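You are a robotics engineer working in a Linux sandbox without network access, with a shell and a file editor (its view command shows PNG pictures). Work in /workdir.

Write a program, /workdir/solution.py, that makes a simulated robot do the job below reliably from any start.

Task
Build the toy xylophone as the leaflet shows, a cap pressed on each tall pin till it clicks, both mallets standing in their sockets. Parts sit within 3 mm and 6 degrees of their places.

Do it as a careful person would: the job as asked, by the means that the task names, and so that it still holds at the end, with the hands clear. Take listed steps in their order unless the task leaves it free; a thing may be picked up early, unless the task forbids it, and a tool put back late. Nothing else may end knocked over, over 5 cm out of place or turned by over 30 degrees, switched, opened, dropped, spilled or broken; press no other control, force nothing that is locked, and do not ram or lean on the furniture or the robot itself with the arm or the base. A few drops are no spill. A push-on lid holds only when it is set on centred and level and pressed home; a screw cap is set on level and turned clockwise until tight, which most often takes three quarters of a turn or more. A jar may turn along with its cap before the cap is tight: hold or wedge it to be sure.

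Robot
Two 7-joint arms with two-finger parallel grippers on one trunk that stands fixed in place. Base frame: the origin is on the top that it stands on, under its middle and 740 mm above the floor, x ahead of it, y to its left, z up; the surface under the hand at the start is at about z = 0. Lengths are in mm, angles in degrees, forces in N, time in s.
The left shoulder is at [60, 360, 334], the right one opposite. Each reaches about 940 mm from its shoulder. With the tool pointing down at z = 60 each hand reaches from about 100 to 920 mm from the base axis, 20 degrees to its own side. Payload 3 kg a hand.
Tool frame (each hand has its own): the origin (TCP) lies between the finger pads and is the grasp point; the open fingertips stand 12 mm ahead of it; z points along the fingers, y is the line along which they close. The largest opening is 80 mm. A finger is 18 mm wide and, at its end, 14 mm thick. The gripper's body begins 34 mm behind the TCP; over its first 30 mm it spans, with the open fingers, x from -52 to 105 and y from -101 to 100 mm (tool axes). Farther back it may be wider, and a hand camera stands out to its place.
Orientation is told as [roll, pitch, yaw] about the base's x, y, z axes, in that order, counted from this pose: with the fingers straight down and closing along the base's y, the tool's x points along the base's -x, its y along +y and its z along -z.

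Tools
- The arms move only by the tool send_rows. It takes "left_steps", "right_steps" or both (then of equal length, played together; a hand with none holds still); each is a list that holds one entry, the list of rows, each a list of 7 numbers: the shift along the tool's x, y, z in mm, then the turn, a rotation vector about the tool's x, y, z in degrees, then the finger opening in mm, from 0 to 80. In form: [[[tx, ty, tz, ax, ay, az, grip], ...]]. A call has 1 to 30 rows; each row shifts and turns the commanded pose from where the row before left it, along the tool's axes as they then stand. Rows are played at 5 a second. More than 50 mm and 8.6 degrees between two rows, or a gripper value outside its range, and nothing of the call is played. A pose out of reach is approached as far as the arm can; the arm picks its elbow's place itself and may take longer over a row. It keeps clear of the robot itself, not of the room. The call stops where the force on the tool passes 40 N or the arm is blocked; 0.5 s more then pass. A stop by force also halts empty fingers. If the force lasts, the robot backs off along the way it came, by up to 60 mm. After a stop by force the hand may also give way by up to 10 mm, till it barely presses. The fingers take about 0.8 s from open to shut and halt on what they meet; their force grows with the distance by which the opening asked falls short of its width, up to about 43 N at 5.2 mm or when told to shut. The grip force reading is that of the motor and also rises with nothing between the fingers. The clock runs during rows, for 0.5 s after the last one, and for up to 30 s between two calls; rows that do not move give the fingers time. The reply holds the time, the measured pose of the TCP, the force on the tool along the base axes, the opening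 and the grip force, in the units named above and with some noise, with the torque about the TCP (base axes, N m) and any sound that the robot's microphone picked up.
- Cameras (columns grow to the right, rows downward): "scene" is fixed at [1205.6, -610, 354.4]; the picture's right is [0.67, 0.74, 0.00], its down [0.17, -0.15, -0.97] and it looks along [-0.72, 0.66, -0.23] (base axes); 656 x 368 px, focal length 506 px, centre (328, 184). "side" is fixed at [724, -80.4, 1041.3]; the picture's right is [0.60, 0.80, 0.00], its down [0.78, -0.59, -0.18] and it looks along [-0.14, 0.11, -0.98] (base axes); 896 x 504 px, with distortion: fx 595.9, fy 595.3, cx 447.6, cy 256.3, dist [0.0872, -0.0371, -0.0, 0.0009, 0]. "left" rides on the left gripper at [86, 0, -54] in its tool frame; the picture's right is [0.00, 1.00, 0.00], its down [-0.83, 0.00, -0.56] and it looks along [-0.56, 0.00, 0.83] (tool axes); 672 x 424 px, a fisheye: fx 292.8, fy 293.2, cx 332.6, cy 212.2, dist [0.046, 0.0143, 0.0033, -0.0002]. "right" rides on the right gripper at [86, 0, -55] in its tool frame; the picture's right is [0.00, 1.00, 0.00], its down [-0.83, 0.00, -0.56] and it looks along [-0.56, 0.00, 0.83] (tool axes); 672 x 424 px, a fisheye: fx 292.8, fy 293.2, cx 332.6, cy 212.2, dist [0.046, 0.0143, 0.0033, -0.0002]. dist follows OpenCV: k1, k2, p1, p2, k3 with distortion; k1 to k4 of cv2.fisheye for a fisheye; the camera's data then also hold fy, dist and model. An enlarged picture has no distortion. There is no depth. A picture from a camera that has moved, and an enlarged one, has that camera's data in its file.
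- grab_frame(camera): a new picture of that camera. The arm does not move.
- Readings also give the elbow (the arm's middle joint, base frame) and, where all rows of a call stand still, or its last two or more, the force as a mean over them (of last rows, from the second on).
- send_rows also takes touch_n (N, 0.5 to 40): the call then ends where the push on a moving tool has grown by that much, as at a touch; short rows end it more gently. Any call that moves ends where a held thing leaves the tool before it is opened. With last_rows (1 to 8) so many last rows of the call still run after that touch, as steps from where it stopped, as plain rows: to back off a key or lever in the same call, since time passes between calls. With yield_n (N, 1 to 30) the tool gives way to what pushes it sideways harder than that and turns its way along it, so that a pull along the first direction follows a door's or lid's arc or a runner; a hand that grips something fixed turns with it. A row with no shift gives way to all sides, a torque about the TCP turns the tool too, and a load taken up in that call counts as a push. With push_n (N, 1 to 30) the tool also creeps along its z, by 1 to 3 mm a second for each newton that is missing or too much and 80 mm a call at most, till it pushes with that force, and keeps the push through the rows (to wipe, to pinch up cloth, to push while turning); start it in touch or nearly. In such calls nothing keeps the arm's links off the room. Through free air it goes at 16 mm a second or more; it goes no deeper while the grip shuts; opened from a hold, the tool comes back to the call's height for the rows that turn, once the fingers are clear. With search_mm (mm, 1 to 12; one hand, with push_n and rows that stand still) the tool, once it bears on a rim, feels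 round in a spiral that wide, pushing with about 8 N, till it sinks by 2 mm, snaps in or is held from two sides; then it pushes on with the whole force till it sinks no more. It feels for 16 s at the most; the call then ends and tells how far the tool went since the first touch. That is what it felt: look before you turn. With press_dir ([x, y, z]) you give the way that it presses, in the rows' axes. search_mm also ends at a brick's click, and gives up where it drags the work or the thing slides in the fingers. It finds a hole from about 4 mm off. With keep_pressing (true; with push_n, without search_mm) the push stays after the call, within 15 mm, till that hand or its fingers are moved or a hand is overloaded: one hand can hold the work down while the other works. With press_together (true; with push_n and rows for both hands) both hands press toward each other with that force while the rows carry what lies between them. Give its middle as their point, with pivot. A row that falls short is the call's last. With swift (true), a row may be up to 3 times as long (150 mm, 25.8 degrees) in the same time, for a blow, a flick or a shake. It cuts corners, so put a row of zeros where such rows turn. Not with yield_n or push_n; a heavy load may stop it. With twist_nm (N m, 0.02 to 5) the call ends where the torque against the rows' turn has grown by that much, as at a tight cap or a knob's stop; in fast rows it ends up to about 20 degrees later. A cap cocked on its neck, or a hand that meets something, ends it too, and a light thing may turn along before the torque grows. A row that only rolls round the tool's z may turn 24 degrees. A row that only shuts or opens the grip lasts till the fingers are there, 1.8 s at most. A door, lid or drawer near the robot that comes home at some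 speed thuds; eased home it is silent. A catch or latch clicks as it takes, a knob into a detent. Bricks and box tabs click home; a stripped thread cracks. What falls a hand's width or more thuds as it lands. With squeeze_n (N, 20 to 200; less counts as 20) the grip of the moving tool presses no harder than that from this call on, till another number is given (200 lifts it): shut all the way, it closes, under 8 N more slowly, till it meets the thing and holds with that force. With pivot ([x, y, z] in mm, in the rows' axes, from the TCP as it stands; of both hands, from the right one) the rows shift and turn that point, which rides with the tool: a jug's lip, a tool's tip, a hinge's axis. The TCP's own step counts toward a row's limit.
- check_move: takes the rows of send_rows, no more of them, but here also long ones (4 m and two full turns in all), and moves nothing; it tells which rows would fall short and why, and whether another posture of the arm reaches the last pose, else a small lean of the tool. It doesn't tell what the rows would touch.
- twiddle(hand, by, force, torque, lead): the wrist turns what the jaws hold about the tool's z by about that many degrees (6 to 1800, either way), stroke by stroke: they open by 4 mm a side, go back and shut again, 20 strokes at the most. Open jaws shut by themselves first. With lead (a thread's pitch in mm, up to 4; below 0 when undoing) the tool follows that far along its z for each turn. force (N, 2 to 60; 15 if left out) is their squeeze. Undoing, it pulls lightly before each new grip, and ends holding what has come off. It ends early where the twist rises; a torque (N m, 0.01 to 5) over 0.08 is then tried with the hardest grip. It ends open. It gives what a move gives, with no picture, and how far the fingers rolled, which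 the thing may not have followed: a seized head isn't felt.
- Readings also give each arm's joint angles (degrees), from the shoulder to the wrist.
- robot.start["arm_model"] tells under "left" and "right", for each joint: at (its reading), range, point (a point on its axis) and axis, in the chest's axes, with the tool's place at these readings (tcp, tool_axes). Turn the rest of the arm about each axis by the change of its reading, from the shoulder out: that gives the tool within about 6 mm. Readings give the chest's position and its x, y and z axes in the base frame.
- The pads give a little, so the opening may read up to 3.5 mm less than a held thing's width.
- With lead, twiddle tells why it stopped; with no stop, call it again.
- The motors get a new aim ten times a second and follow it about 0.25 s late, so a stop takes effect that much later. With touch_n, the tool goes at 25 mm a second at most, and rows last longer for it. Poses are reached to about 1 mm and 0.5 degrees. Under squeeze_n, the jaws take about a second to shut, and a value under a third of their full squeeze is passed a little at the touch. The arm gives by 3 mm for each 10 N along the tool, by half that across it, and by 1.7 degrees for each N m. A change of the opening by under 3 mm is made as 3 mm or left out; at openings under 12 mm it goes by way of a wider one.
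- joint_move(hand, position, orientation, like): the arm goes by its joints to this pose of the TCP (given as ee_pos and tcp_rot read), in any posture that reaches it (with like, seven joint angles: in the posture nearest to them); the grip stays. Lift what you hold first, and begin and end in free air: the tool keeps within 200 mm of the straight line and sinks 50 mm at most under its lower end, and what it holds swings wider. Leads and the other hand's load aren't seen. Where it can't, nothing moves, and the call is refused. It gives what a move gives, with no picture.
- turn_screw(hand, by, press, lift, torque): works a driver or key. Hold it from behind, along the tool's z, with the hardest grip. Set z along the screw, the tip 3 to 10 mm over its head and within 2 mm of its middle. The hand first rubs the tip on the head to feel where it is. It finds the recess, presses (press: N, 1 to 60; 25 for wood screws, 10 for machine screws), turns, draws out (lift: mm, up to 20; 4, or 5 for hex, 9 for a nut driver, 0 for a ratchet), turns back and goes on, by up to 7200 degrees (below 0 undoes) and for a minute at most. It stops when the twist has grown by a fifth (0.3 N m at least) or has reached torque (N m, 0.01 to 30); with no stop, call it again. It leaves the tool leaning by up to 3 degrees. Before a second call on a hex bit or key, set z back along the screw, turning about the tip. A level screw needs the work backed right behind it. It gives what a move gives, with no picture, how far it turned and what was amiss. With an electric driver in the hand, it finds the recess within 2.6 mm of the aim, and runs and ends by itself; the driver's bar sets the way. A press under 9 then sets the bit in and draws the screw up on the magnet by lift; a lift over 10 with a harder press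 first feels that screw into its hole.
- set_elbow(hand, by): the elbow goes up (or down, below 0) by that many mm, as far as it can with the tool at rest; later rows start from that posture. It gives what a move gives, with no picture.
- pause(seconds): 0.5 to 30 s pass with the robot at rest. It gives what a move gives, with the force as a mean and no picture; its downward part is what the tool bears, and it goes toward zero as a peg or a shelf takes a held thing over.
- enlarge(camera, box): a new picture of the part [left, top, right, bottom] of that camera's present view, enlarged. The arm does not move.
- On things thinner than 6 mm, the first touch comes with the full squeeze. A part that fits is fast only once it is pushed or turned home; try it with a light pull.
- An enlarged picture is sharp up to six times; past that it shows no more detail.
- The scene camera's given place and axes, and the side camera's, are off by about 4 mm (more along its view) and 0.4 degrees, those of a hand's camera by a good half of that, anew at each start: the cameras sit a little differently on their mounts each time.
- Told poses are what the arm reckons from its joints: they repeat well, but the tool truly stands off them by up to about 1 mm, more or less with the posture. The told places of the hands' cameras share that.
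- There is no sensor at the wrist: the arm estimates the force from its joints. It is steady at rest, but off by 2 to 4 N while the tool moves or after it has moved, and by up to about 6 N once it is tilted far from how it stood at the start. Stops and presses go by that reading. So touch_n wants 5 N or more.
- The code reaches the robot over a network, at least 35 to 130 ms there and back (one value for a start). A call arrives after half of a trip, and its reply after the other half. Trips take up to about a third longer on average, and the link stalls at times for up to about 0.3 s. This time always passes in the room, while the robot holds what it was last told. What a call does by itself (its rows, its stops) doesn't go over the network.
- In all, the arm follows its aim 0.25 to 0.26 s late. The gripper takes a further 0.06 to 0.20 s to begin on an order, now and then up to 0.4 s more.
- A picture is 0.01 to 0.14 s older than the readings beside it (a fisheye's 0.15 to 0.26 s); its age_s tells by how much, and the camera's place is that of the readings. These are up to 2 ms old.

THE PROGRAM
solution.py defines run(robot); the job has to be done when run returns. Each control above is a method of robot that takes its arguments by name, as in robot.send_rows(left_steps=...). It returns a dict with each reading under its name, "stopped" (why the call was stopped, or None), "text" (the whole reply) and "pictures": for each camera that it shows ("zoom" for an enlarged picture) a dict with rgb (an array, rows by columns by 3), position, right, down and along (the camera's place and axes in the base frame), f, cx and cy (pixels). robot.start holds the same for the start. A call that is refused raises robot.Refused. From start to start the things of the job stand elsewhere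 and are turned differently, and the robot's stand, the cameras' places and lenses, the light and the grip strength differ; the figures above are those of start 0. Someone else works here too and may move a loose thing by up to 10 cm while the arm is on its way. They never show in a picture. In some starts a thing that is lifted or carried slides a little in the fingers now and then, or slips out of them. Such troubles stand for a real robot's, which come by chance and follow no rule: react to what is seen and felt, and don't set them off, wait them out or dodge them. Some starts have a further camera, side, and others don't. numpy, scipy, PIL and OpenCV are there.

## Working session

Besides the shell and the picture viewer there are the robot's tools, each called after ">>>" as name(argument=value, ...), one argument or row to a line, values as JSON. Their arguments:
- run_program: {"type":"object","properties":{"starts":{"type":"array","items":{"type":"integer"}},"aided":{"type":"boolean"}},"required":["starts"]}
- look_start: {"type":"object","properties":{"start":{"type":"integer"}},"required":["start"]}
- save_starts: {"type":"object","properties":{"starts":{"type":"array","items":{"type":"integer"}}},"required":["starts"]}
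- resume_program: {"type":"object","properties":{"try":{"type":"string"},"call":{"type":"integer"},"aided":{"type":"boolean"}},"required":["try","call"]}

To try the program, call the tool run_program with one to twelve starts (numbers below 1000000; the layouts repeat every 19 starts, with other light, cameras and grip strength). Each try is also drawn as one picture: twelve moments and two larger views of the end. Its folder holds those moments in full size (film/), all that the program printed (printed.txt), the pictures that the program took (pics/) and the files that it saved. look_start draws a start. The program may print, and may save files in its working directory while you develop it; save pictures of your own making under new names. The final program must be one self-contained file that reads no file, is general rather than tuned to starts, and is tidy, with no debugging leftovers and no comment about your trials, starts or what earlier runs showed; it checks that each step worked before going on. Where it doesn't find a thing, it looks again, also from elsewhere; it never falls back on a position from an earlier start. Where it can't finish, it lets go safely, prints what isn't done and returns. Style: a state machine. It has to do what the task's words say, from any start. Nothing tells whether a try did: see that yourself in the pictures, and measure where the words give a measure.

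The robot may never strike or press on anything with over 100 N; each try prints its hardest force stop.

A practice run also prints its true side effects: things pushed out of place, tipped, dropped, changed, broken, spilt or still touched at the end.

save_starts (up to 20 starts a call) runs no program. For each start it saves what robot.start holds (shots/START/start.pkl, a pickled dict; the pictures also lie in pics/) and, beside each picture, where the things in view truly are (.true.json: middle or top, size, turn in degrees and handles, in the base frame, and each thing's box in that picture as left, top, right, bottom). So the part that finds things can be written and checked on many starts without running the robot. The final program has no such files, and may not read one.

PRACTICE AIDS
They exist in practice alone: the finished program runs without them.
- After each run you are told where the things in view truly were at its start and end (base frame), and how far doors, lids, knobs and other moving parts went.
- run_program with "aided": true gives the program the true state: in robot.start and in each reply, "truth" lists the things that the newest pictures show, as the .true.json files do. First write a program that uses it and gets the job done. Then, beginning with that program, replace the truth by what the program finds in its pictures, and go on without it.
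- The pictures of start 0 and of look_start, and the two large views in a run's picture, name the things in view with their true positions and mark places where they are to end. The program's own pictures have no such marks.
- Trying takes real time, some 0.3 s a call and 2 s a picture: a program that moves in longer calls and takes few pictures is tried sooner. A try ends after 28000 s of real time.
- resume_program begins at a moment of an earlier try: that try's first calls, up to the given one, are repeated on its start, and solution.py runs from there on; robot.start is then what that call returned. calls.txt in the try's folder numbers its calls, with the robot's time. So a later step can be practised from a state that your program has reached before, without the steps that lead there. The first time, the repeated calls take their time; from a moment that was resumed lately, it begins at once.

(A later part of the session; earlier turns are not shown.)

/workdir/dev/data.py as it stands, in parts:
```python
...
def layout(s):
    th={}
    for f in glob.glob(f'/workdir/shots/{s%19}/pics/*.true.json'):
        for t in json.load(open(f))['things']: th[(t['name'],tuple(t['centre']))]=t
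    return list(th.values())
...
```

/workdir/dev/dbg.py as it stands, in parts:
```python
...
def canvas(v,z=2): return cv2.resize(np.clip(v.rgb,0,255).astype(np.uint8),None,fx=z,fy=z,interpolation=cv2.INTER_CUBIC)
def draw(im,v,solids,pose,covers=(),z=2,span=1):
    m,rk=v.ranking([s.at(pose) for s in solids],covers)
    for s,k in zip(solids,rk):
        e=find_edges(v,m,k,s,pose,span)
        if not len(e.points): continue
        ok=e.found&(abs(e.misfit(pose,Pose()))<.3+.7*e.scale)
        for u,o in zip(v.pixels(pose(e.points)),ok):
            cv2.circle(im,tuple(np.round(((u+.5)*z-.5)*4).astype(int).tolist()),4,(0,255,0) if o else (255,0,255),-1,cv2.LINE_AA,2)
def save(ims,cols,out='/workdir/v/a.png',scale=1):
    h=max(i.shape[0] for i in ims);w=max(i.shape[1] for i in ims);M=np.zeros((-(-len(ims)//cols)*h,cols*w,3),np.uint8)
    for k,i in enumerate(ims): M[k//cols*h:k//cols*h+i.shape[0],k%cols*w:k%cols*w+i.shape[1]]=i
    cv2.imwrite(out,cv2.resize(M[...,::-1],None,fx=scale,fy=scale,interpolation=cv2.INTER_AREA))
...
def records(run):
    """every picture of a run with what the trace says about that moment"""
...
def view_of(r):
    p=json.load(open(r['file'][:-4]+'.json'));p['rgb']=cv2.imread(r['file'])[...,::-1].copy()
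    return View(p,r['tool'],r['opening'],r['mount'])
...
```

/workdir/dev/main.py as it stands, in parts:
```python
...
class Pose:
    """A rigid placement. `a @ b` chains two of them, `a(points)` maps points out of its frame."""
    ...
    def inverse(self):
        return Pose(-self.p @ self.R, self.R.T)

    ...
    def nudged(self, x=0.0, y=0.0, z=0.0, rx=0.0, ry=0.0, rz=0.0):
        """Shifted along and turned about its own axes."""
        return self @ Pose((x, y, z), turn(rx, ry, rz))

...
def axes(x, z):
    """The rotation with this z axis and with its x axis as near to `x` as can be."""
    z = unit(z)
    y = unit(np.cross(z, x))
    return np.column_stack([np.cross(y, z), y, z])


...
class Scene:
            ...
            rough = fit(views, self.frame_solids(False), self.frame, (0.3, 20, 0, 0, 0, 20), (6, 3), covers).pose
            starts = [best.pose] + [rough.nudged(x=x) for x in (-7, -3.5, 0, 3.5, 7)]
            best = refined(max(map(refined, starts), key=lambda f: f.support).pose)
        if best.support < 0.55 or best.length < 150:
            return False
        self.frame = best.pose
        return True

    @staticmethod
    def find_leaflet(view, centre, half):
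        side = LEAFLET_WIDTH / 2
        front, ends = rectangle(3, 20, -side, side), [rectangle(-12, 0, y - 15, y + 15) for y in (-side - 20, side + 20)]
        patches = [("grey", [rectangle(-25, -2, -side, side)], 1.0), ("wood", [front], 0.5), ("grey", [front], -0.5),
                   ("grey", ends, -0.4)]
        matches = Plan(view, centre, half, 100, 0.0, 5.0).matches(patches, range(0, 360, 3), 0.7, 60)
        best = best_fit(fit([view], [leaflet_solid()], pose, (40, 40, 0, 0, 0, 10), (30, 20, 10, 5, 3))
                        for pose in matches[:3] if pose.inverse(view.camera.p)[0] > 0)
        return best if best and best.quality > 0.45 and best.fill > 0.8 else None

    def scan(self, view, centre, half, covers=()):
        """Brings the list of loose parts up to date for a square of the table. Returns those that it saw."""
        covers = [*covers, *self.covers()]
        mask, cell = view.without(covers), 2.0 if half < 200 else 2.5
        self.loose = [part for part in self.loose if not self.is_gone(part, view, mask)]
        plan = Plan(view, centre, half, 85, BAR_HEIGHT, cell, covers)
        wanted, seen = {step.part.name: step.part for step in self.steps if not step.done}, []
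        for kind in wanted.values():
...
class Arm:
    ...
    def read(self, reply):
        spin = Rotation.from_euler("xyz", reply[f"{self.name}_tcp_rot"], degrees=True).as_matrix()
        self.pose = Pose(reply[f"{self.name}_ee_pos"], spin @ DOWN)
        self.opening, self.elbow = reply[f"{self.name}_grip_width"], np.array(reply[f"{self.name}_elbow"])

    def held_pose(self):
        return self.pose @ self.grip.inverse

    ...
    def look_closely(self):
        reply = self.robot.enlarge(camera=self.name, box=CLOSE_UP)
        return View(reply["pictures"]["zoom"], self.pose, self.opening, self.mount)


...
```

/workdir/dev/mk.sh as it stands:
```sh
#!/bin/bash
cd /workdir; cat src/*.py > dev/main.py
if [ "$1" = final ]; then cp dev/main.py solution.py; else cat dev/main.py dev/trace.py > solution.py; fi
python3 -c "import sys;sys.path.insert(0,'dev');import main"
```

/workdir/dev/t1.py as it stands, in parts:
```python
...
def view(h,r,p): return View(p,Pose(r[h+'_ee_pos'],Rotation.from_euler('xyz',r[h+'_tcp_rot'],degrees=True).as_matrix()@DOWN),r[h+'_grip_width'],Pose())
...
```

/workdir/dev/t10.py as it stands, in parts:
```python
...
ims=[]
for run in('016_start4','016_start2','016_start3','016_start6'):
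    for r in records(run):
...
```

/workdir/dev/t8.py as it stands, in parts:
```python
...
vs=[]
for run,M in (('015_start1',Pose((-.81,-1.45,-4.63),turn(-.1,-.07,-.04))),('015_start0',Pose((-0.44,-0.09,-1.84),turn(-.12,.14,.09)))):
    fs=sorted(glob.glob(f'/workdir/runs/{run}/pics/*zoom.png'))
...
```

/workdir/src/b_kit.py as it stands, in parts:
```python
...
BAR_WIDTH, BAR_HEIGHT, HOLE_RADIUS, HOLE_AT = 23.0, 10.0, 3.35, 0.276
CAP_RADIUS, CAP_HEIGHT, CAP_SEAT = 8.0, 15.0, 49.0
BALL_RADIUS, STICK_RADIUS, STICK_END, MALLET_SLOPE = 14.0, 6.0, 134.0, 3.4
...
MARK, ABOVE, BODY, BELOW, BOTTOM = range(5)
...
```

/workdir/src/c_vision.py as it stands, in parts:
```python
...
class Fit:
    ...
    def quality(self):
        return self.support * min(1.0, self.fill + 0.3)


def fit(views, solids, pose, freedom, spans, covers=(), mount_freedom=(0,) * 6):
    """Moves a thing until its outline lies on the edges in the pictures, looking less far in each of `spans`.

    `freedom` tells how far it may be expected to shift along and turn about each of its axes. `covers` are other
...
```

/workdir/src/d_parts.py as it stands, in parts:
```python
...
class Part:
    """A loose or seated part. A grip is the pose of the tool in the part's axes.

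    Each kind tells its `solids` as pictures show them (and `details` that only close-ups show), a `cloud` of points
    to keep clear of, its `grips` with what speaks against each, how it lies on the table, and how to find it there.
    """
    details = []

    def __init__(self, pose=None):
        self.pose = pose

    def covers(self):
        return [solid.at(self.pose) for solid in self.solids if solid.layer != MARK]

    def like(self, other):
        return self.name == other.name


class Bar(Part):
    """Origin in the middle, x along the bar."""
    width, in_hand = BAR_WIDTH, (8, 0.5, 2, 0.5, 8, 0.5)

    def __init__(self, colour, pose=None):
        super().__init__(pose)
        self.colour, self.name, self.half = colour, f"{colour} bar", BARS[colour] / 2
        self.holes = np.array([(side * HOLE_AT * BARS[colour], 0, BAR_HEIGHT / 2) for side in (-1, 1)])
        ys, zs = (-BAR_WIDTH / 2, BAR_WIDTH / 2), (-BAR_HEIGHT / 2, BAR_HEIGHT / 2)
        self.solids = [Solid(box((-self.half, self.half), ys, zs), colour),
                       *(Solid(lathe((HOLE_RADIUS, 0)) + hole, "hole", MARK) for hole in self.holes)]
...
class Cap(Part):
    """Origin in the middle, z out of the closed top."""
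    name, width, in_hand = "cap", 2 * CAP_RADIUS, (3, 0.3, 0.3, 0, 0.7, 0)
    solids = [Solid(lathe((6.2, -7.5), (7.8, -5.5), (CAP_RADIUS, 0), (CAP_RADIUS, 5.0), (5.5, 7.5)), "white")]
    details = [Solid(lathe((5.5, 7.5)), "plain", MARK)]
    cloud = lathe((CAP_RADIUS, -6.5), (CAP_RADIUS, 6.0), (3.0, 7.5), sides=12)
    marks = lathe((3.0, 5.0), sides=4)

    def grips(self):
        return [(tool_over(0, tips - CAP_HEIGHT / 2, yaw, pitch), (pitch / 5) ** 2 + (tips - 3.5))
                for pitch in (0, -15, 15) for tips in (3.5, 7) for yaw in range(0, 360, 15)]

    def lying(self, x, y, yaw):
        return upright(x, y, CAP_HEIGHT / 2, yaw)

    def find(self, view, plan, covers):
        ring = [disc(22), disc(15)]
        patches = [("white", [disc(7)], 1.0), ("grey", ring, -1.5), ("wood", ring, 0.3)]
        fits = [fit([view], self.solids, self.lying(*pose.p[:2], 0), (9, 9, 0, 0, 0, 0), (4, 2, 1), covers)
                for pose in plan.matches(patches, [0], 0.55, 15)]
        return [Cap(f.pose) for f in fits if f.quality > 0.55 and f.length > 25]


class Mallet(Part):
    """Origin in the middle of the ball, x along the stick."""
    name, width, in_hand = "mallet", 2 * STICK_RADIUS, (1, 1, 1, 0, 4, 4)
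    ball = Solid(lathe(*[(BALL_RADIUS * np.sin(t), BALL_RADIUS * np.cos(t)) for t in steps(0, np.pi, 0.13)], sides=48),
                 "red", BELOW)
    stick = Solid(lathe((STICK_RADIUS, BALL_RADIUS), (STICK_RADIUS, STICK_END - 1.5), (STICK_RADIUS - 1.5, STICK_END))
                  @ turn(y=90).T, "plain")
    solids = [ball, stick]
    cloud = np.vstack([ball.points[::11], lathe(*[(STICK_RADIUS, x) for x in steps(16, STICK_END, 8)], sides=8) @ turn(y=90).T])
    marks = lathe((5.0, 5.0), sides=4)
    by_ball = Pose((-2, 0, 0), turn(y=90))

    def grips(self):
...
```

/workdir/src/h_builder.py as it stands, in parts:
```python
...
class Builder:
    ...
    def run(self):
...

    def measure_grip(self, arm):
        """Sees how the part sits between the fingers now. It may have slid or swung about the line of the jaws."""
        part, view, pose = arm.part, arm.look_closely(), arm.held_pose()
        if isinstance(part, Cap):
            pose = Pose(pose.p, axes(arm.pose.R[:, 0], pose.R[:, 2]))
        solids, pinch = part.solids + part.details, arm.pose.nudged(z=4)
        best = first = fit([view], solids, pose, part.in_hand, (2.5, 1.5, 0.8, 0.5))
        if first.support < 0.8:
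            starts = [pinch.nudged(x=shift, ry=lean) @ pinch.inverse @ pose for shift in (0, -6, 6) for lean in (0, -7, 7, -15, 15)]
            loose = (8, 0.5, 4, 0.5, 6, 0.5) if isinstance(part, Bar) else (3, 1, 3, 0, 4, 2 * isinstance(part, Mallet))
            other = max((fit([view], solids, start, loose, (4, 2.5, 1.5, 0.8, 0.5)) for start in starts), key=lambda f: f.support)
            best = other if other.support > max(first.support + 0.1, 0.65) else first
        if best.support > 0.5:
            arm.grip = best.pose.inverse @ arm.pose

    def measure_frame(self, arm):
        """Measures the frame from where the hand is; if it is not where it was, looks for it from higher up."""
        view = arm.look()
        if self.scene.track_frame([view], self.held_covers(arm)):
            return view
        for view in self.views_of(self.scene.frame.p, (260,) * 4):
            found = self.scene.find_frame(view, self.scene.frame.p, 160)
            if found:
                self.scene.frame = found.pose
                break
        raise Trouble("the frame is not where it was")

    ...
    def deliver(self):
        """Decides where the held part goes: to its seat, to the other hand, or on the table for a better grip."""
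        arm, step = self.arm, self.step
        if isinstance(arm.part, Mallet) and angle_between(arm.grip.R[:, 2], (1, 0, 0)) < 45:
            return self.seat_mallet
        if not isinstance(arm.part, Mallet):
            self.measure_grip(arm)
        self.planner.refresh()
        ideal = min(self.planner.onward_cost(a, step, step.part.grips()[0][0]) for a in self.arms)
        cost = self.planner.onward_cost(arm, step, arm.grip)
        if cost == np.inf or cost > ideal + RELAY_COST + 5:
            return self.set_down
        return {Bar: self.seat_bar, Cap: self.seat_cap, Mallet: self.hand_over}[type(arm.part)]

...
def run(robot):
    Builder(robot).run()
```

View /workdir/v/a.png

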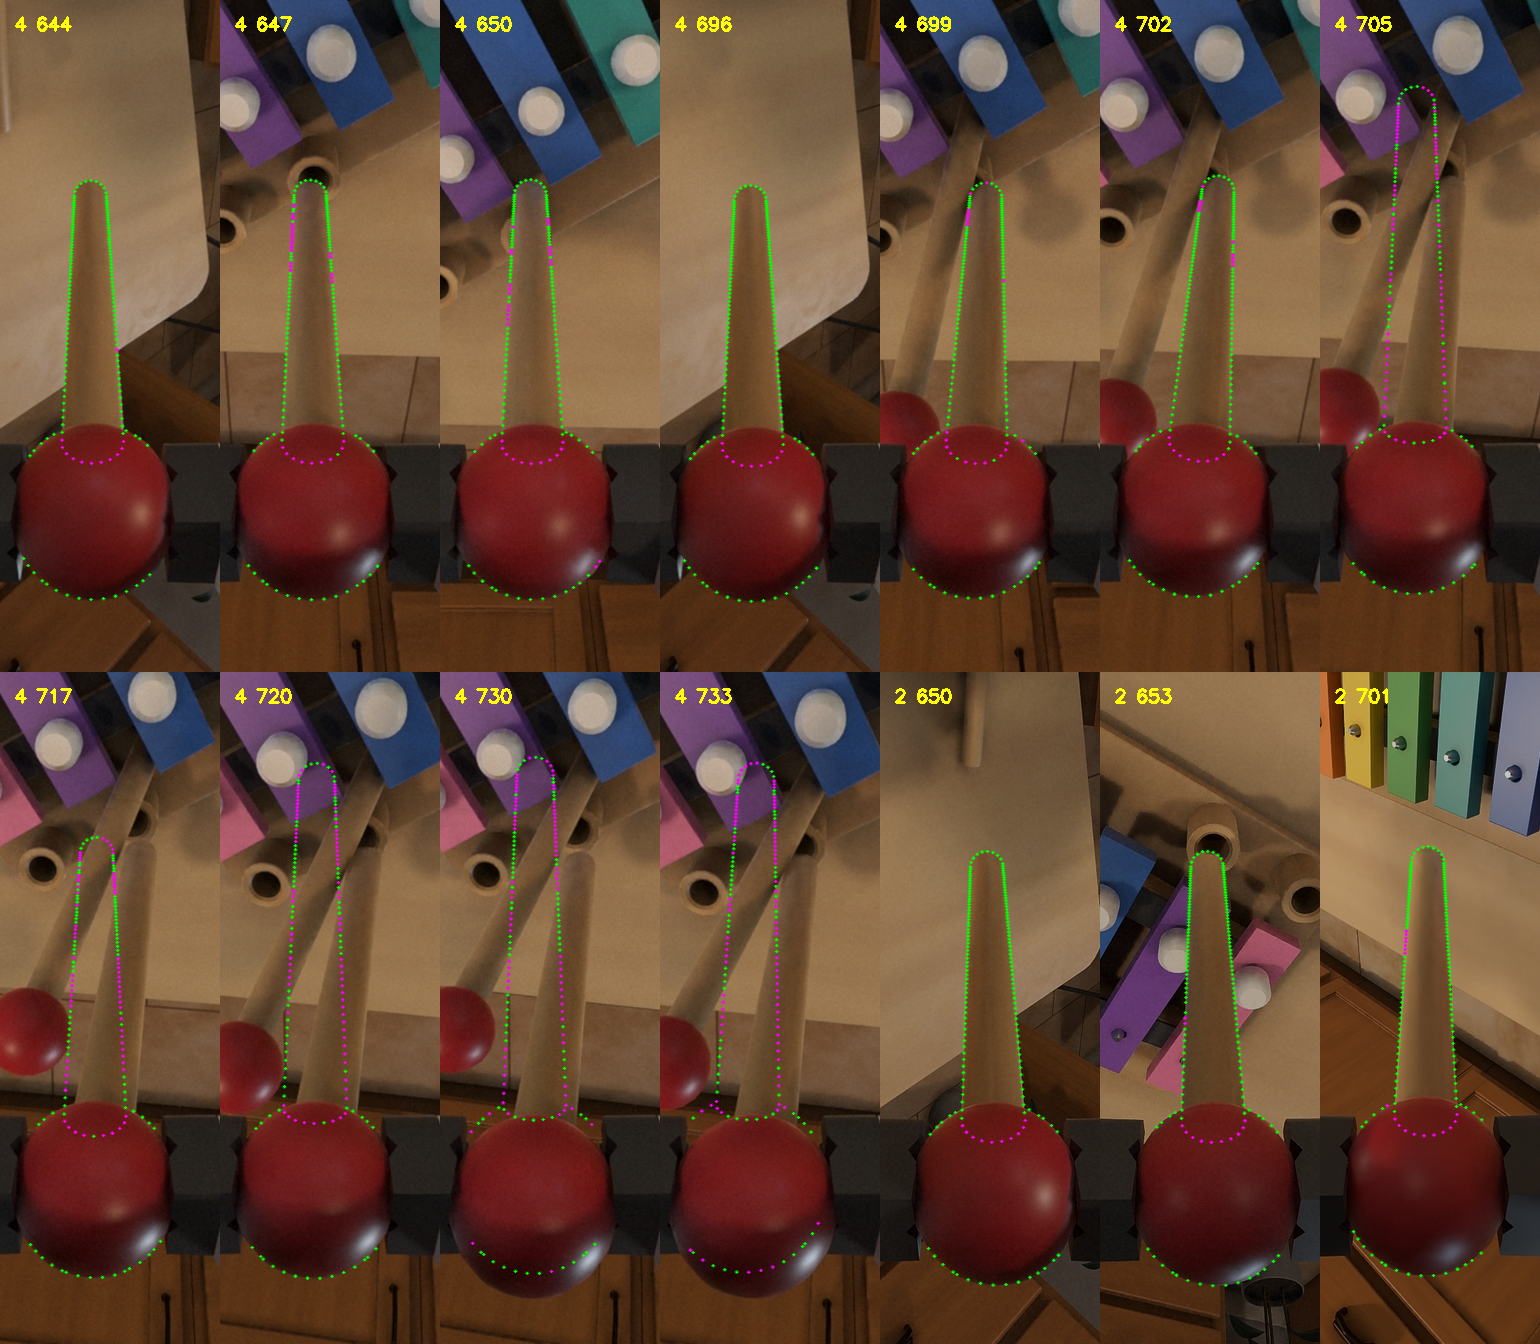

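```bash
cd /workdir && cat > dev/ed.py <<'E'
def sub(f,a,b):
    f='/workdir/src/'+f if '/' not in f else f
    s=open(f).read();assert s.count(a)==1,(f,s.count(a),a);open(f,'w').write(s.replace(a,b))
def between(f,a,b,new):
    f='/workdir/src/'+f
    s=open(f).read();assert s.count(a)==1,(f,s.count(a),a);i=s.index(a);j=s.index(b,i+1);open(f,'w').write(s[:i]+new+s[j:])
E
cd dev && python3 - <<'E'
from ed import *
p='d_parts.py'
sub(p,'''sides=48),
                 "red", BELOW)''','''sides=48), "red")''')
sub(p,'''    def like(self, other):
        return self.name == other.name
''','''    def like(self, other):
        return self.name == other.name

    def find_in_hand(self, view, pose):
        """Fits a held part to a close-up. It may have slid or swung between the fingers since it was at `pose`."""
        solids, pinch = self.solids + self.details, view.tool.nudged(z=4)
        first = fit([view], solids, pose, self.in_hand, (2.5, 1.5, 0.8, 0.5))
        if first.merit > 0.82:
            return first
        starts = [pinch.nudged(x=shift, rx=roll, ry=lean) @ pinch.inverse @ pose for shift, roll, lean in self.slips]
        other = max((fit([view], solids, start, self.slipped, (4, 2.5, 1.5, 0.8, 0.5)) for start in starts), key=lambda f: f.merit)
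        return other if other.merit > max(first.merit + 0.08, 0.65) else first
''')
sub(p,'''    details = []

    def __init__''','''    details = []
    slips = list(itertools.product((0, -6, 6), (0,), (0, -7, 7, -15, 15)))

    def __init__''')
sub(p,"width, in_hand = BAR_WIDTH, (8, 0.5, 2, 0.5, 8, 0.5)","width, in_hand, slipped = BAR_WIDTH, (8, 0.5, 2, 0.5, 8, 0.5), (8, 0.5, 4, 0.5, 6, 0.5)")
sub(p,'name, width, in_hand = "cap", 2 * CAP_RADIUS, (3, 0.3, 0.3, 0, 0.7, 0)','name, width, in_hand, slipped = "cap", 2 * CAP_RADIUS, (3, 0.3, 0.3, 0, 0.7, 0), (3, 1, 3, 0, 4, 0)')
sub(p,'''name, width, in_hand = "mallet", 2 * STICK_RADIUS, (1, 1, 1, 0, 4, 4)''','''name, width, in_hand, slipped = "mallet", 2 * STICK_RADIUS, (1, 1, 1, 0, 4, 4), (3, 1, 3, 0, 4, 3)
    slips = list(itertools.product((0,), (0, -4, 4), (0, -4, 4, -8, 8, -13, 13, -19, 19)))''')
sub('c_vision.py','''        return self.support * min(1.0, self.fill + 0.3)
''','''        return self.support * min(1.0, self.fill + 0.3)

    @property
    def merit(self):
        return (self.support + 2 * self.balance) / 3
''')
between('h_builder.py','    def measure_grip','    def measure_frame','''    @staticmethod
    def measure_grip(arm):
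        """Sees how the part sits between the fingers now."""
        pose = arm.held_pose()
        if isinstance(arm.part, Cap):
            pose = Pose(pose.p, axes(arm.pose.R[:, 0], pose.R[:, 2]))
        seen = arm.part.find_in_hand(arm.look_closely(), pose)
        if seen.support > 0.5:
            arm.grip = seen.pose.inverse @ arm.pose

''')
E
./mk.sh; cat > t12.py <<'E'
from dbg import *
ims=[]
for run in('016_start4','016_start2','016_start3','016_start6','015_start0','015_start1'):
    for r in records(run):
        if r['state']=='seat_mallet' and r['zoom']:
            v=view_of(r);T=r['tool'];pinch=T.nudged(z=4)
            out=[]
            for lean in(-.5,-3,3,-7,7,-12,12):
                f=Mallet().find_in_hand(v,pinch.nudged(ry=lean)@pinch.inverse@T@Mallet.by_ball.inverse)
                ax=(T.inverse@f.pose).R[:,0];out.append((np.degrees(np.arctan2(ax[0],ax[2])),np.degrees(np.arctan2(ax[1],ax[2])),f.merit,f))
            print(run[-1],r['call'],' '.join('%.1f,%.1f:%.2f'%o[:3] for o in out))
            f=out[0][3]
            if len(ims)<14:
                im=canvas(v,1);draw(im,v,Mallet.solids,f.pose,z=1,span=.5);cv2.putText(im,run[-1]+' %d'%r['call'],(240,30),0,.6,(255,255,0),2);ims.append(im[:,226:446])
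save(ims,7)
E
time python3 t12.py
```

```text
4 644 -0.6,-1.1:1.00 -1.2,-1.1:0.90 -0.5,-1.1:0.98 -1.4,-1.2:0.90 -0.4,-1.1:0.97 -2.1,-1.2:0.90 -0.4,-1.1:0.96
4 647 -0.5,-1.2:0.91 -0.4,-1.2:0.91 -1.8,-1.0:0.83 -5.5,-1.0:0.84 -0.5,-1.2:0.91 -0.4,-1.2:0.92 -0.4,-1.2:0.91
4 650 -0.3,-1.1:0.93 -0.3,-1.2:0.93 -0.3,-1.2:0.93 -6.0,-1.3:0.85 -0.3,-1.2:0.93 -0.3,-1.1:0.93 -0.3,-1.1:0.91
4 696 -1.4,-1.3:0.99 -1.5,-1.3:0.97 -1.4,-1.3:1.00 -2.2,-1.3:0.85 -1.3,-1.3:1.00 -1.4,-1.3:1.00 -1.3,-1.2:1.00
4 699 -0.9,1.3:0.93 -1.2,1.3:0.94 1.1,1.1:0.88 -3.0,1.2:0.83 -0.6,1.3:0.94 -0.6,1.3:0.94 -0.6,1.3:0.94
4 702 0.6,3.3:0.96 0.6,3.3:0.96 0.6,3.3:0.96 0.6,3.3:0.96 0.6,3.3:0.96 0.6,3.3:0.96 0.6,3.3:0.96
4 705 0.3,5.1:0.94 0.4,5.1:0.94 0.3,5.1:0.94 0.4,5.1:0.94 0.4,5.1:0.94 0.4,5.1:0.94 0.2,5.1:0.94
4 717 1.9,6.8:0.93 1.9,6.8:0.98 1.9,6.8:0.95 1.9,6.8:0.98 1.9,6.8:0.96 1.9,6.8:0.98 0.4,6.7:0.90
4 720 -3.0,7.0:0.93 -3.0,7.0:0.94 -3.1,6.9:0.94 -3.1,7.0:0.94 -3.1,7.0:0.93 -3.0,6.9:0.94 -3.1,7.0:0.93
4 730 -5.6,5.9:0.90 0.5,6.6:0.99 -2.5,6.2:0.87 0.5,6.6:0.98 -0.5,6.6:0.87 0.4,6.6:0.98 -0.8,6.5:0.89
4 733 -3.6,6.3:0.87 1.5,6.9:0.92 0.4,6.9:0.97 1.6,6.9:0.93 0.5,6.9:0.97 -3.1,6.4:0.86 0.4,6.9:0.97
2 650 -0.3,-0.2:1.00 -0.4,-0.2:0.96 -0.3,-0.2:0.96 -0.4,-0.2:1.00 -0.2,-0.2:0.96 -1.3,-0.2:0.93 -0.1,-0.2:0.90
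2 653 -0.2,-0.1:0.99 -0.2,-0.1:0.99 1.2,-0.1:0.91 -0.3,-0.1:0.99 -0.4,-0.1:0.99 -0.3,-0.1:0.99 -0.4,-0.1:0.99
2 701 -0.2,0.8:0.97 -0.3,0.8:0.97 -0.2,0.8:0.97 -0.4,0.8:0.97 -0.3,0.8:0.97 -0.4,0.8:0.97 -0.4,0.8:0.97
2 704 0.1,0.7:0.99 0.0,0.7:0.99 1.7,0.7:0.99 -0.0,0.7:0.99 1.6,0.7:0.99 -0.1,0.7:0.99 10.7,-0.0:0.84
3 1197 -0.6,-1.1:1.00 -0.6,-1.1:1.00 -0.5,-1.1:1.00 -1.1,-1.1:0.89 -0.5,-1.1:1.00 -1.4,-1.1:0.89 -0.4,-1.1:1.00
3 1200 -0.4,-1.1:1.00 -0.4,-1.1:1.00 1.1,-1.2:0.87 -0.4,-1.1:1.00 -0.5,-1.1:0.99 -0.5,-1.1:1.00 -0.5,-1.1:0.99
3 1434 -0.4,-0.3:0.97 -1.5,-0.2:0.87 -0.8,-0.2:0.86 -2.9,-0.1:0.90 -0.5,-0.3:0.88 -4.3,0.0:0.86 -0.3,-0.3:0.98
3 1437 -0.3,-0.4:1.00 -0.3,-0.4:1.00 2.0,-0.5:1.00 -0.9,-0.4:0.93 2.2,-0.5:1.00 -1.1,-0.4:0.90 2.2,-0.5:1.00
6 730 -0.7,-1.3:1.00 -0.8,-1.3:1.00 -0.7,-1.3:1.00 -0.8,-1.3:1.00 -0.6,-1.3:1.00 -1.6,-1.3:0.87 -0.5,-1.3:1.00
6 733 -0.4,-1.3:1.00 -0.5,-1.3:1.00 -0.4,-1.3:1.00 -1.0,-1.3:0.89 -0.6,-1.3:1.00 -1.7,-1.3:0.90 -0.3,-1.3:1.00
6 776 -0.0,-0.8:1.00 -0.1,-0.8:1.00 0.0,-0.8:0.98 -0.1,-0.8:1.00 0.1,-0.8:0.94 -0.2,-0.8:1.00 0.2,-0.8:0.90
6 779 0.4,-0.7:0.89 -0.1,-0.7:0.99 0.4,-0.7:0.87 -1.0,-0.6:0.86 0.1,-0.7:0.99 -2.0,-0.5:0.83 0.2,-0.7:0.99
0 612 -0.3,-0.6:0.84 -0.3,-0.6:0.84 -0.3,-0.6:0.86 -0.3,-0.6:0.84 -0.3,-0.6:0.86 -0.3,-0.6:0.84 -0.3,-0.6:0.86
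0 615 -0.1,-0.7:0.90 -0.1,-0.7:0.91 2.8,-0.6:0.90 -0.2,-0.7:0.98 2.8,-0.6:0.90 -4.7,-0.4:0.86 2.9,-0.6:0.87
real	0m39.518s
user	0m39.570s
sys	0m0.088s
```

```bash
cd /workdir/dev && python3 - <<'E'
from ed import *
sub('d_parts.py','if first.merit > 0.82:','if first.merit > 0.94:')
sub('d_parts.py','max(first.merit + 0.08, 0.65)','max(first.merit + 0.06, 0.65)')
E
./mk.sh; cat data.py; cat t6.py | head -40; cat t7.py | head -40; grep -h "check " ../runs/016_start7/trace.txt | sed 's/#[0-9]*//' | cut -c1-210 | sed 's/[0-9]\+/N/g' | sort | uniq -c | sort -rn | head; grep -h "check " ../runs/016_start3/trace.txt | head -12
```

```text
import json,glob,pickle,numpy as np
def layout(s):
    th={}
    for f in glob.glob(f'/workdir/shots/{s%19}/pics/*.true.json'):
        for t in json.load(open(f))['things']: th[(t['name'],tuple(t['centre']))]=t
    return list(th.values())
SURVEYED=[0,1,3,4,5,7,8,12,13,14,15,16]
def survey(s): return pickle.load(open(f'/workdir/runs/009_start{s}/log.pkl','rb'))
from dbg import *
M=Pose((-0.44,-0.09,-1.84),turn(-.12,.14,.09))
sc=Scene();sc.frame=upright(539,-184,0,-152.85)
v=loadview('/workdir/runs/014_start0/pics/081_right.png',21.6,M)
bar=Bar('red',upright(653.7,-124.4,68.3,117.1))
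im=canvas(v);draw(im,v,sc.frame_solids(True),sc.frame,bar.covers())
v2=loadview('/workdir/runs/014_start0/pics/080_zoom.png',21.6,M)
im2=canvas(v2,1);draw(im2,v2,sc.frame_solids(True),sc.frame,bar.covers(),z=1);draw(im2,v2,bar.solids,bar.pose,z=1)
print(v2.rgb.shape)
save([im],1)
save([im2],1,'/workdir/v/b.png')
from dbg import *
import main
M=Pose((-0.44,-0.09,-1.84),turn(-.12,.14,.09))
T=upright(539,-184,0,-152.85)
cases=[('081',0,21.6,1),('096',0,21.6,1),('112',0,21.6,1),('159',0,21.6,1),('170',1,31.7,0),('196',1,21.6,1),('205',2,31,0),('229',2,21.8,1),('238',3,31,0)]
for look in('plain','wood'):
  print(look)
  for n,k,op,held in cases:
    v=loadview(f'/workdir/runs/014_start0/pics/{n}_right.png',op,M)
    sc=Scene()
    for s in sc.steps[:k]: s.done=True
    cov=[]
    if held:
        b=sc.steps[k].part;st=v.tool@Pose((0,0,10.3),DOWN)
        b.pose=fit([v],b.solids,st,b.in_hand,(3,2,1)).pose;cov=b.covers()
    sol=sc.frame_solids(True)
    for s in sol:
        if s.look=='plain': s.look=look
    out=[]
    for dx in(-5,-3,-1.5,0,1.5,3,5):
        f=fit([v],sol,T.nudged(x=dx),(3,3,0,0,0,2),(2.5,1.5,1,0.8),cov)
        d=T.inverse@f.pose;out.append('%5.2f,%5.2f s%.2f'%(d.p[0],d.p[1],f.support))
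    print(n,' | '.join(out))
    931    check right hand would fall short: row N, N (row N: the arm would meet the other arm; short by N.N mm and N.N degrees; no clear posture reaches the last pose from here; it does with the tool turned by [
    602    check right hand would fall short: row N, N, N, N, N (row N: the arm would meet the other arm; short by N.N mm and N.N degrees; no clear posture reaches the last pose from here)
    456    check right hand would fall short: row N, N, N, N (row N: the arm would meet the other arm; short by N.N mm and N.N degrees; no clear posture reaches the last pose from here)
    418    check right hand would fall short: row N, N (row N: the arm would meet the other arm; short by N.N mm and N.N degrees; no clear posture reaches the last pose from here)
    223    check right hand would fall short: row N, N, N, N, N (row N: the arm would meet the other arm; short by N.N mm and N.N degrees; no clear posture reaches the last pose from here; it does with the tool
    144    check right hand would fall short: row N, N (row N: the arm would meet the robot's body; short by N.N mm and N.N degrees; no clear posture reaches the last pose from here; it does with the tool turned b
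    135    check right hand would fall short: row N, N, N, N (row N: the arm would meet the other arm; short by N.N mm and N.N degrees; no clear posture reaches the last pose from here; it does with the tool tur
    104    check right hand would fall short: row N (row N: the arm would meet the other arm; short by N.N mm and N.N degrees; no clear posture reaches the last pose from here; it does with the tool turned by [N.N
     92    check right hand would fall short: row N, N, N, N (row N: the arm would meet the robot's body; short by N.N mm and N.N degrees; no clear posture reaches the last pose from here)
     83    check right hand would fall short: row N, N, N, N, N (row N: the arm would meet the robot's body; short by N.N mm and N.N degrees; no clear posture reaches the last pose from here)
  #166 check right hand would fall short: row 10, 11, 12, 13, 14 (row 10: the arm would meet the robot's body; short by 10.0 mm and 1.0 degrees; no clear posture reaches the last pose from here; it does with the t
  #167 check right hand would fall short: row 10, 11 (row 10: the arm would meet the robot's body; short by 10.0 mm and 1.0 degrees; no clear posture reaches the last pose from here; it does with the tool turned b
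  #168 check right hand would fall short: row 12 (row 12: the arm would meet the robot's body; short by 28.0 mm and 3.0 degrees; no clear posture reaches the last pose from here; it does with the tool turned by [2
  #169 check right hand would fall short: row 12 (row 12: the arm would meet the robot's body; short by 28.0 mm and 3.0 degrees; no clear posture reaches the last pose from here; it does with the tool turned by [2
  #170 check right hand would fall short: row 14 (row 14: the arm would meet the robot's body; short by 19.0 mm and 2.0 degrees; no clear posture reaches the last pose from here; it does with the tool turned by [2
  #171 check right hand would fall short: row 14 (row 14: the arm would meet the robot's body; short by 19.0 mm and 2.0 degrees; no clear posture reaches the last pose from here; it does with the tool turned by [2
  #172 check right hand would fall short: row 18 (row 18: the arm would meet the robot's body; short by 24.0 mm and 7.0 degrees; no clear posture reaches the last pose from here; it does with the tool turned by [2
  #173 check right hand would fall short: row 18 (row 18: the arm would meet the robot's body; short by 24.0 mm and 7.0 degrees; no clear posture reaches the last pose from here; it does with the tool turned by [1
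  #174 check right hand would fall short: row 18 (row 18: the arm would meet the robot's body; short by 17.0 mm and 5.0 degrees; no clear posture reaches the last pose from here; it does with the tool turned by [2
  #175 check right hand would fall short: row 18 (row 18: the arm would meet the robot's body; short by 17.0 mm and 5.0 degrees; no clear posture reaches the last pose from here; it does with the tool turned by [1
  #176 check right hand would fall short: row 18 (row 18: the arm would meet the other arm; short by 10.0 mm and 2.0 degrees; no clear posture reaches the last pose from here; it does with the tool turned by [2.0,
  #177 check right hand would fall short: row 18 (row 18: the arm would meet the other arm; short by 10.0 mm and 2.0 degrees; no clear posture reaches the last pose from here; it does with the tool turned by [12.0
```

```bash
cd /workdir/dev && cat x4.py; cat ../runs/017_start7/printed.txt | cut -c1-200 | head -90; python3 - <<'E'
from data import *
for s in (3,7,8,16,18):
    print(s)
    for t in layout(s): print('   ',t['name'],np.round(t['centre']).tolist(),t.get('turn',t.get('yaw')))
E
```

```text
def run(robot):
    b=Builder(robot);L,R=b.arms
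    for a in b.arms: a.move(a.pose.raised(400-a.pose.p[2]))
    bars={3:(185,318,37),7:(206,333,49),16:(216,326,49),18:(224,348,46)}
    def code(arm,tool):
        p=arm.path(arm.pose,tool.raised(85))+arm.path(tool.raised(85),tool)[1:]
        p=[p[i] for i in np.unique(np.linspace(0,len(p)-1,12).round().astype(int))]
        t=robot.check_move(**{arm.name+'_steps':[arm.rows(p,30)]})['text']
        if 'fall short' not in t: return '+'
        c='b' if "robot's body" in t else 'o' if 'other arm' in t else 's' if 'itself' in t else 'r'
        return c if 'no clear posture' in t else c.upper()
    def table(arm,label,keys,pitches,rolls=(0,)):
        for k in keys:
            x,y,yaw=bars[k];P=upright(x,y,5,yaw);out=[]
            for roll in rolls:
              for flip in(0,180):
                for along in(0,30,52):
                    # pitch>0: wrist towards the bar's +x end
                    out.append(''.join(code(arm,P@Pose((along,0,10),turn(x=roll)@turn(y=pt)@turn(z=flip)@DOWN)) for pt in pitches))
                out.append('|')
            print(label,k,' '.join(out))
    L.move(L.park);R.move(pointing_down(400,0,400,60));R.move(pointing_down(340,250,220,45));print(R.elbow,L.elbow)
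    table(R,'R',bars,(-30,-15,0,15))
    R.move(pointing_down(400,0,400,60))
    L.move(pointing_down(150,760,480,80));R.move(pointing_down(340,250,220,45));print(R.elbow,L.elbow)
    table(R,'R2',bars,(-30,-15,0,15))
    R.move(pointing_down(400,0,400,60));R.move(R.park);L.move(L.park);L.move(pointing_down(400,360,220,0));L.raise_elbow();print(L.elbow)
    table(L,'L',(7,18),(0,15,30,40),(0,15,30))
[ 193.2 -178.   570. ] [-20.9 357.  650. ]
R 3 oooo oooo ooob | oooo ooo+ ooO+ |
R 7 oobo oboO obOr | oooo oooO obOr |
R 16 obbb obO+ o+O+ | oobo obb+ ob++ |
R 18 oboO o+O+ O+Or | oooO obO+ o++r |
[ 196.  -180.1  571. ] [-46.  322.  641.1]
R2 3 oooo oooo oooo | oooo oooO ooOO |
R2 7 oooo oooo ooOo | oooo oooO ooOo |
R2 16 oooo ooOo oOOo | oooo oooO ooOo |
R2 18 oooo oOOo OoOo | oooO ooOo oOOo |
[-10.  360.1 653.1]
L 7 bbbb bB++ BB++ | bbbb bB++ BB++ | bbbB BB++ BB++ | bbbB BB++ BB++ | bbbb B+++ ++++ | bbbb B+++ B+++ |
L 18 bB++ BB++ BB++ | bBB+ BB++ BB++ | bB++ BB++ B+++ | BB++ B+++ B+++ | B+++ ++++ ++++ | B+++ ++++ ++++ |
3
    xylophone frame [466.0, -35.0, 26.0] -4.0
    red xylophone bar [149.0, 134.0, 5.0] -45.0
    orange xylophone bar [177.0, 106.0, 5.0] -45.0
    yellow xylophone bar [212.0, 85.0, 5.0] -45.0
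    green xylophone bar [240.0, 57.0, 5.0] -45.0
    teal xylophone bar [185.0, 318.0, 5.0] -53.0
    blue xylophone bar [238.0, 295.0, 5.0] -44.0
    purple xylophone bar [258.0, 244.0, 5.0] -45.0
    pink xylophone bar [272.0, 201.0, 5.0] -45.0
    xylophone mallet [121.0, 163.0, 10.0] -45.0
    xylophone mallet [56.0, 180.0, 10.0] -57.0
    pin cap [352.0, 242.0, 8.0] -49.0
    pin cap [329.0, 120.0, 8.0] 141.0
    pin cap [384.0, 214.0, 8.0] -38.0
    pin cap [288.0, 145.0, 8.0] 125.0
    pin cap [355.0, 169.0, 8.0] -61.0
7
    xylophone frame [457.0, -69.0, 26.0] 134.0
    red xylophone bar [148.0, 134.0, 5.0] -45.0
    orange xylophone bar [177.0, 106.0, 5.0] -45.0
    yellow xylophone bar [212.0, 85.0, 5.0] -45.0
    green xylophone bar [247.0, 34.0, 5.0] -32.0
    teal xylophone bar [206.0, 333.0, 5.0] -41.0
    blue xylophone bar [262.0, 312.0, 5.0] -50.0
    purple xylophone bar [258.0, 244.0, 5.0] -45.0
    pink xylophone bar [272.0, 202.0, 5.0] -45.0
    xylophone mallet [121.0, 163.0, 10.0] -45.0
    xylophone mallet [68.0, 196.0, 10.0] -49.0
    pin cap [390.0, 218.0, 8.0] 108.0
    pin cap [370.0, 129.0, 8.0] 167.0
    pin cap [335.0, 152.0, 8.0] -59.0
    pin cap [347.0, 195.0, 8.0] -180.0
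    pin cap [419.0, 144.0, 8.0] 146.0
8
    xylophone frame [499.0, -52.0, 26.0] 138.0
    red xylophone bar [149.0, 134.0, 5.0] -45.0
    orange xylophone bar [177.0, 106.0, 5.0] -45.0
    yellow xylophone bar [214.0, 88.0, 5.0] -46.0
    green xylophone bar [233.0, 37.0, 5.0] -41.0
    teal xylophone bar [313.0, 313.0, 5.0] 48.0
    blue xylophone bar [230.0, 272.0, 5.0] -45.0
    purple xylophone bar [258.0, 244.0, 5.0] -45.0
    pink xylophone bar [292.0, 208.0, 5.0] -46.0
    xylophone mallet [121.0, 163.0, 10.0] -45.0
    xylophone mallet [69.0, 189.0, 10.0] -44.0
    pin cap [409.0, 126.0, 8.0] 29.0
    pin cap [410.0, 188.0, 8.0] 137.0
    pin cap [339.0, 110.0, 8.0] 84.0
    pin cap [444.0, 160.0, 8.0] -159.0
    pin cap [378.0, 210.0, 8.0] 145.0
16
    xylophone frame [476.0, -55.0, 26.0] 133.0
    red xylophone bar [148.0, 134.0, 5.0] -45.0
    orange xylophone bar [177.0, 106.0, 5.0] -45.0
    yellow xylophone bar [212.0, 85.0, 5.0] -45.0
    green xylophone bar [249.0, 53.0, 5.0] -44.0
    teal xylophone bar [216.0, 326.0, 5.0] -41.0
    blue xylophone bar [230.0, 272.0, 5.0] -45.0
    purple xylophone bar [258.0, 244.0, 5.0] -45.0
    pink xylophone bar [272.0, 202.0, 5.0] -45.0
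    xylophone mallet [121.0, 163.0, 10.0] -45.0
    xylophone mallet [52.0, 157.0, 10.0] -48.0
    pin cap [325.0, 166.0, 8.0] 131.0
    pin cap [354.0, 127.0, 8.0] -67.0
    pin cap [341.0, 261.0, 8.0] 116.0
    pin cap [369.0, 178.0, 8.0] -9.0
    pin cap [411.0, 195.0, 8.0] 87.0
18
    xylophone frame [512.0, -41.0, 26.0] -174.0
    red xylophone bar [149.0, 134.0, 5.0] -45.0
    orange xylophone bar [177.0, 106.0, 5.0] -45.0
    yellow xylophone bar [212.0, 85.0, 5.0] -45.0
    green xylophone bar [240.0, 57.0, 5.0] -45.0
    teal xylophone bar [224.0, 348.0, 5.0] -44.0
    blue xylophone bar [234.0, 287.0, 5.0] -47.0
    purple xylophone bar [258.0, 244.0, 5.0] -45.0
    pink xylophone bar [272.0, 201.0, 5.0] -45.0
    xylophone mallet [121.0, 163.0, 10.0] -45.0
    xylophone mallet [106.0, 238.0, 10.0] -38.0
    pin cap [352.0, 147.0, 8.0] 105.0
    pin cap [417.0, 186.0, 8.0] -114.0
    pin cap [386.0, 106.0, 8.0] 150.0
    pin cap [330.0, 252.0, 8.0] -57.0
    pin cap [301.0, 153.0, 8.0] -178.0
```

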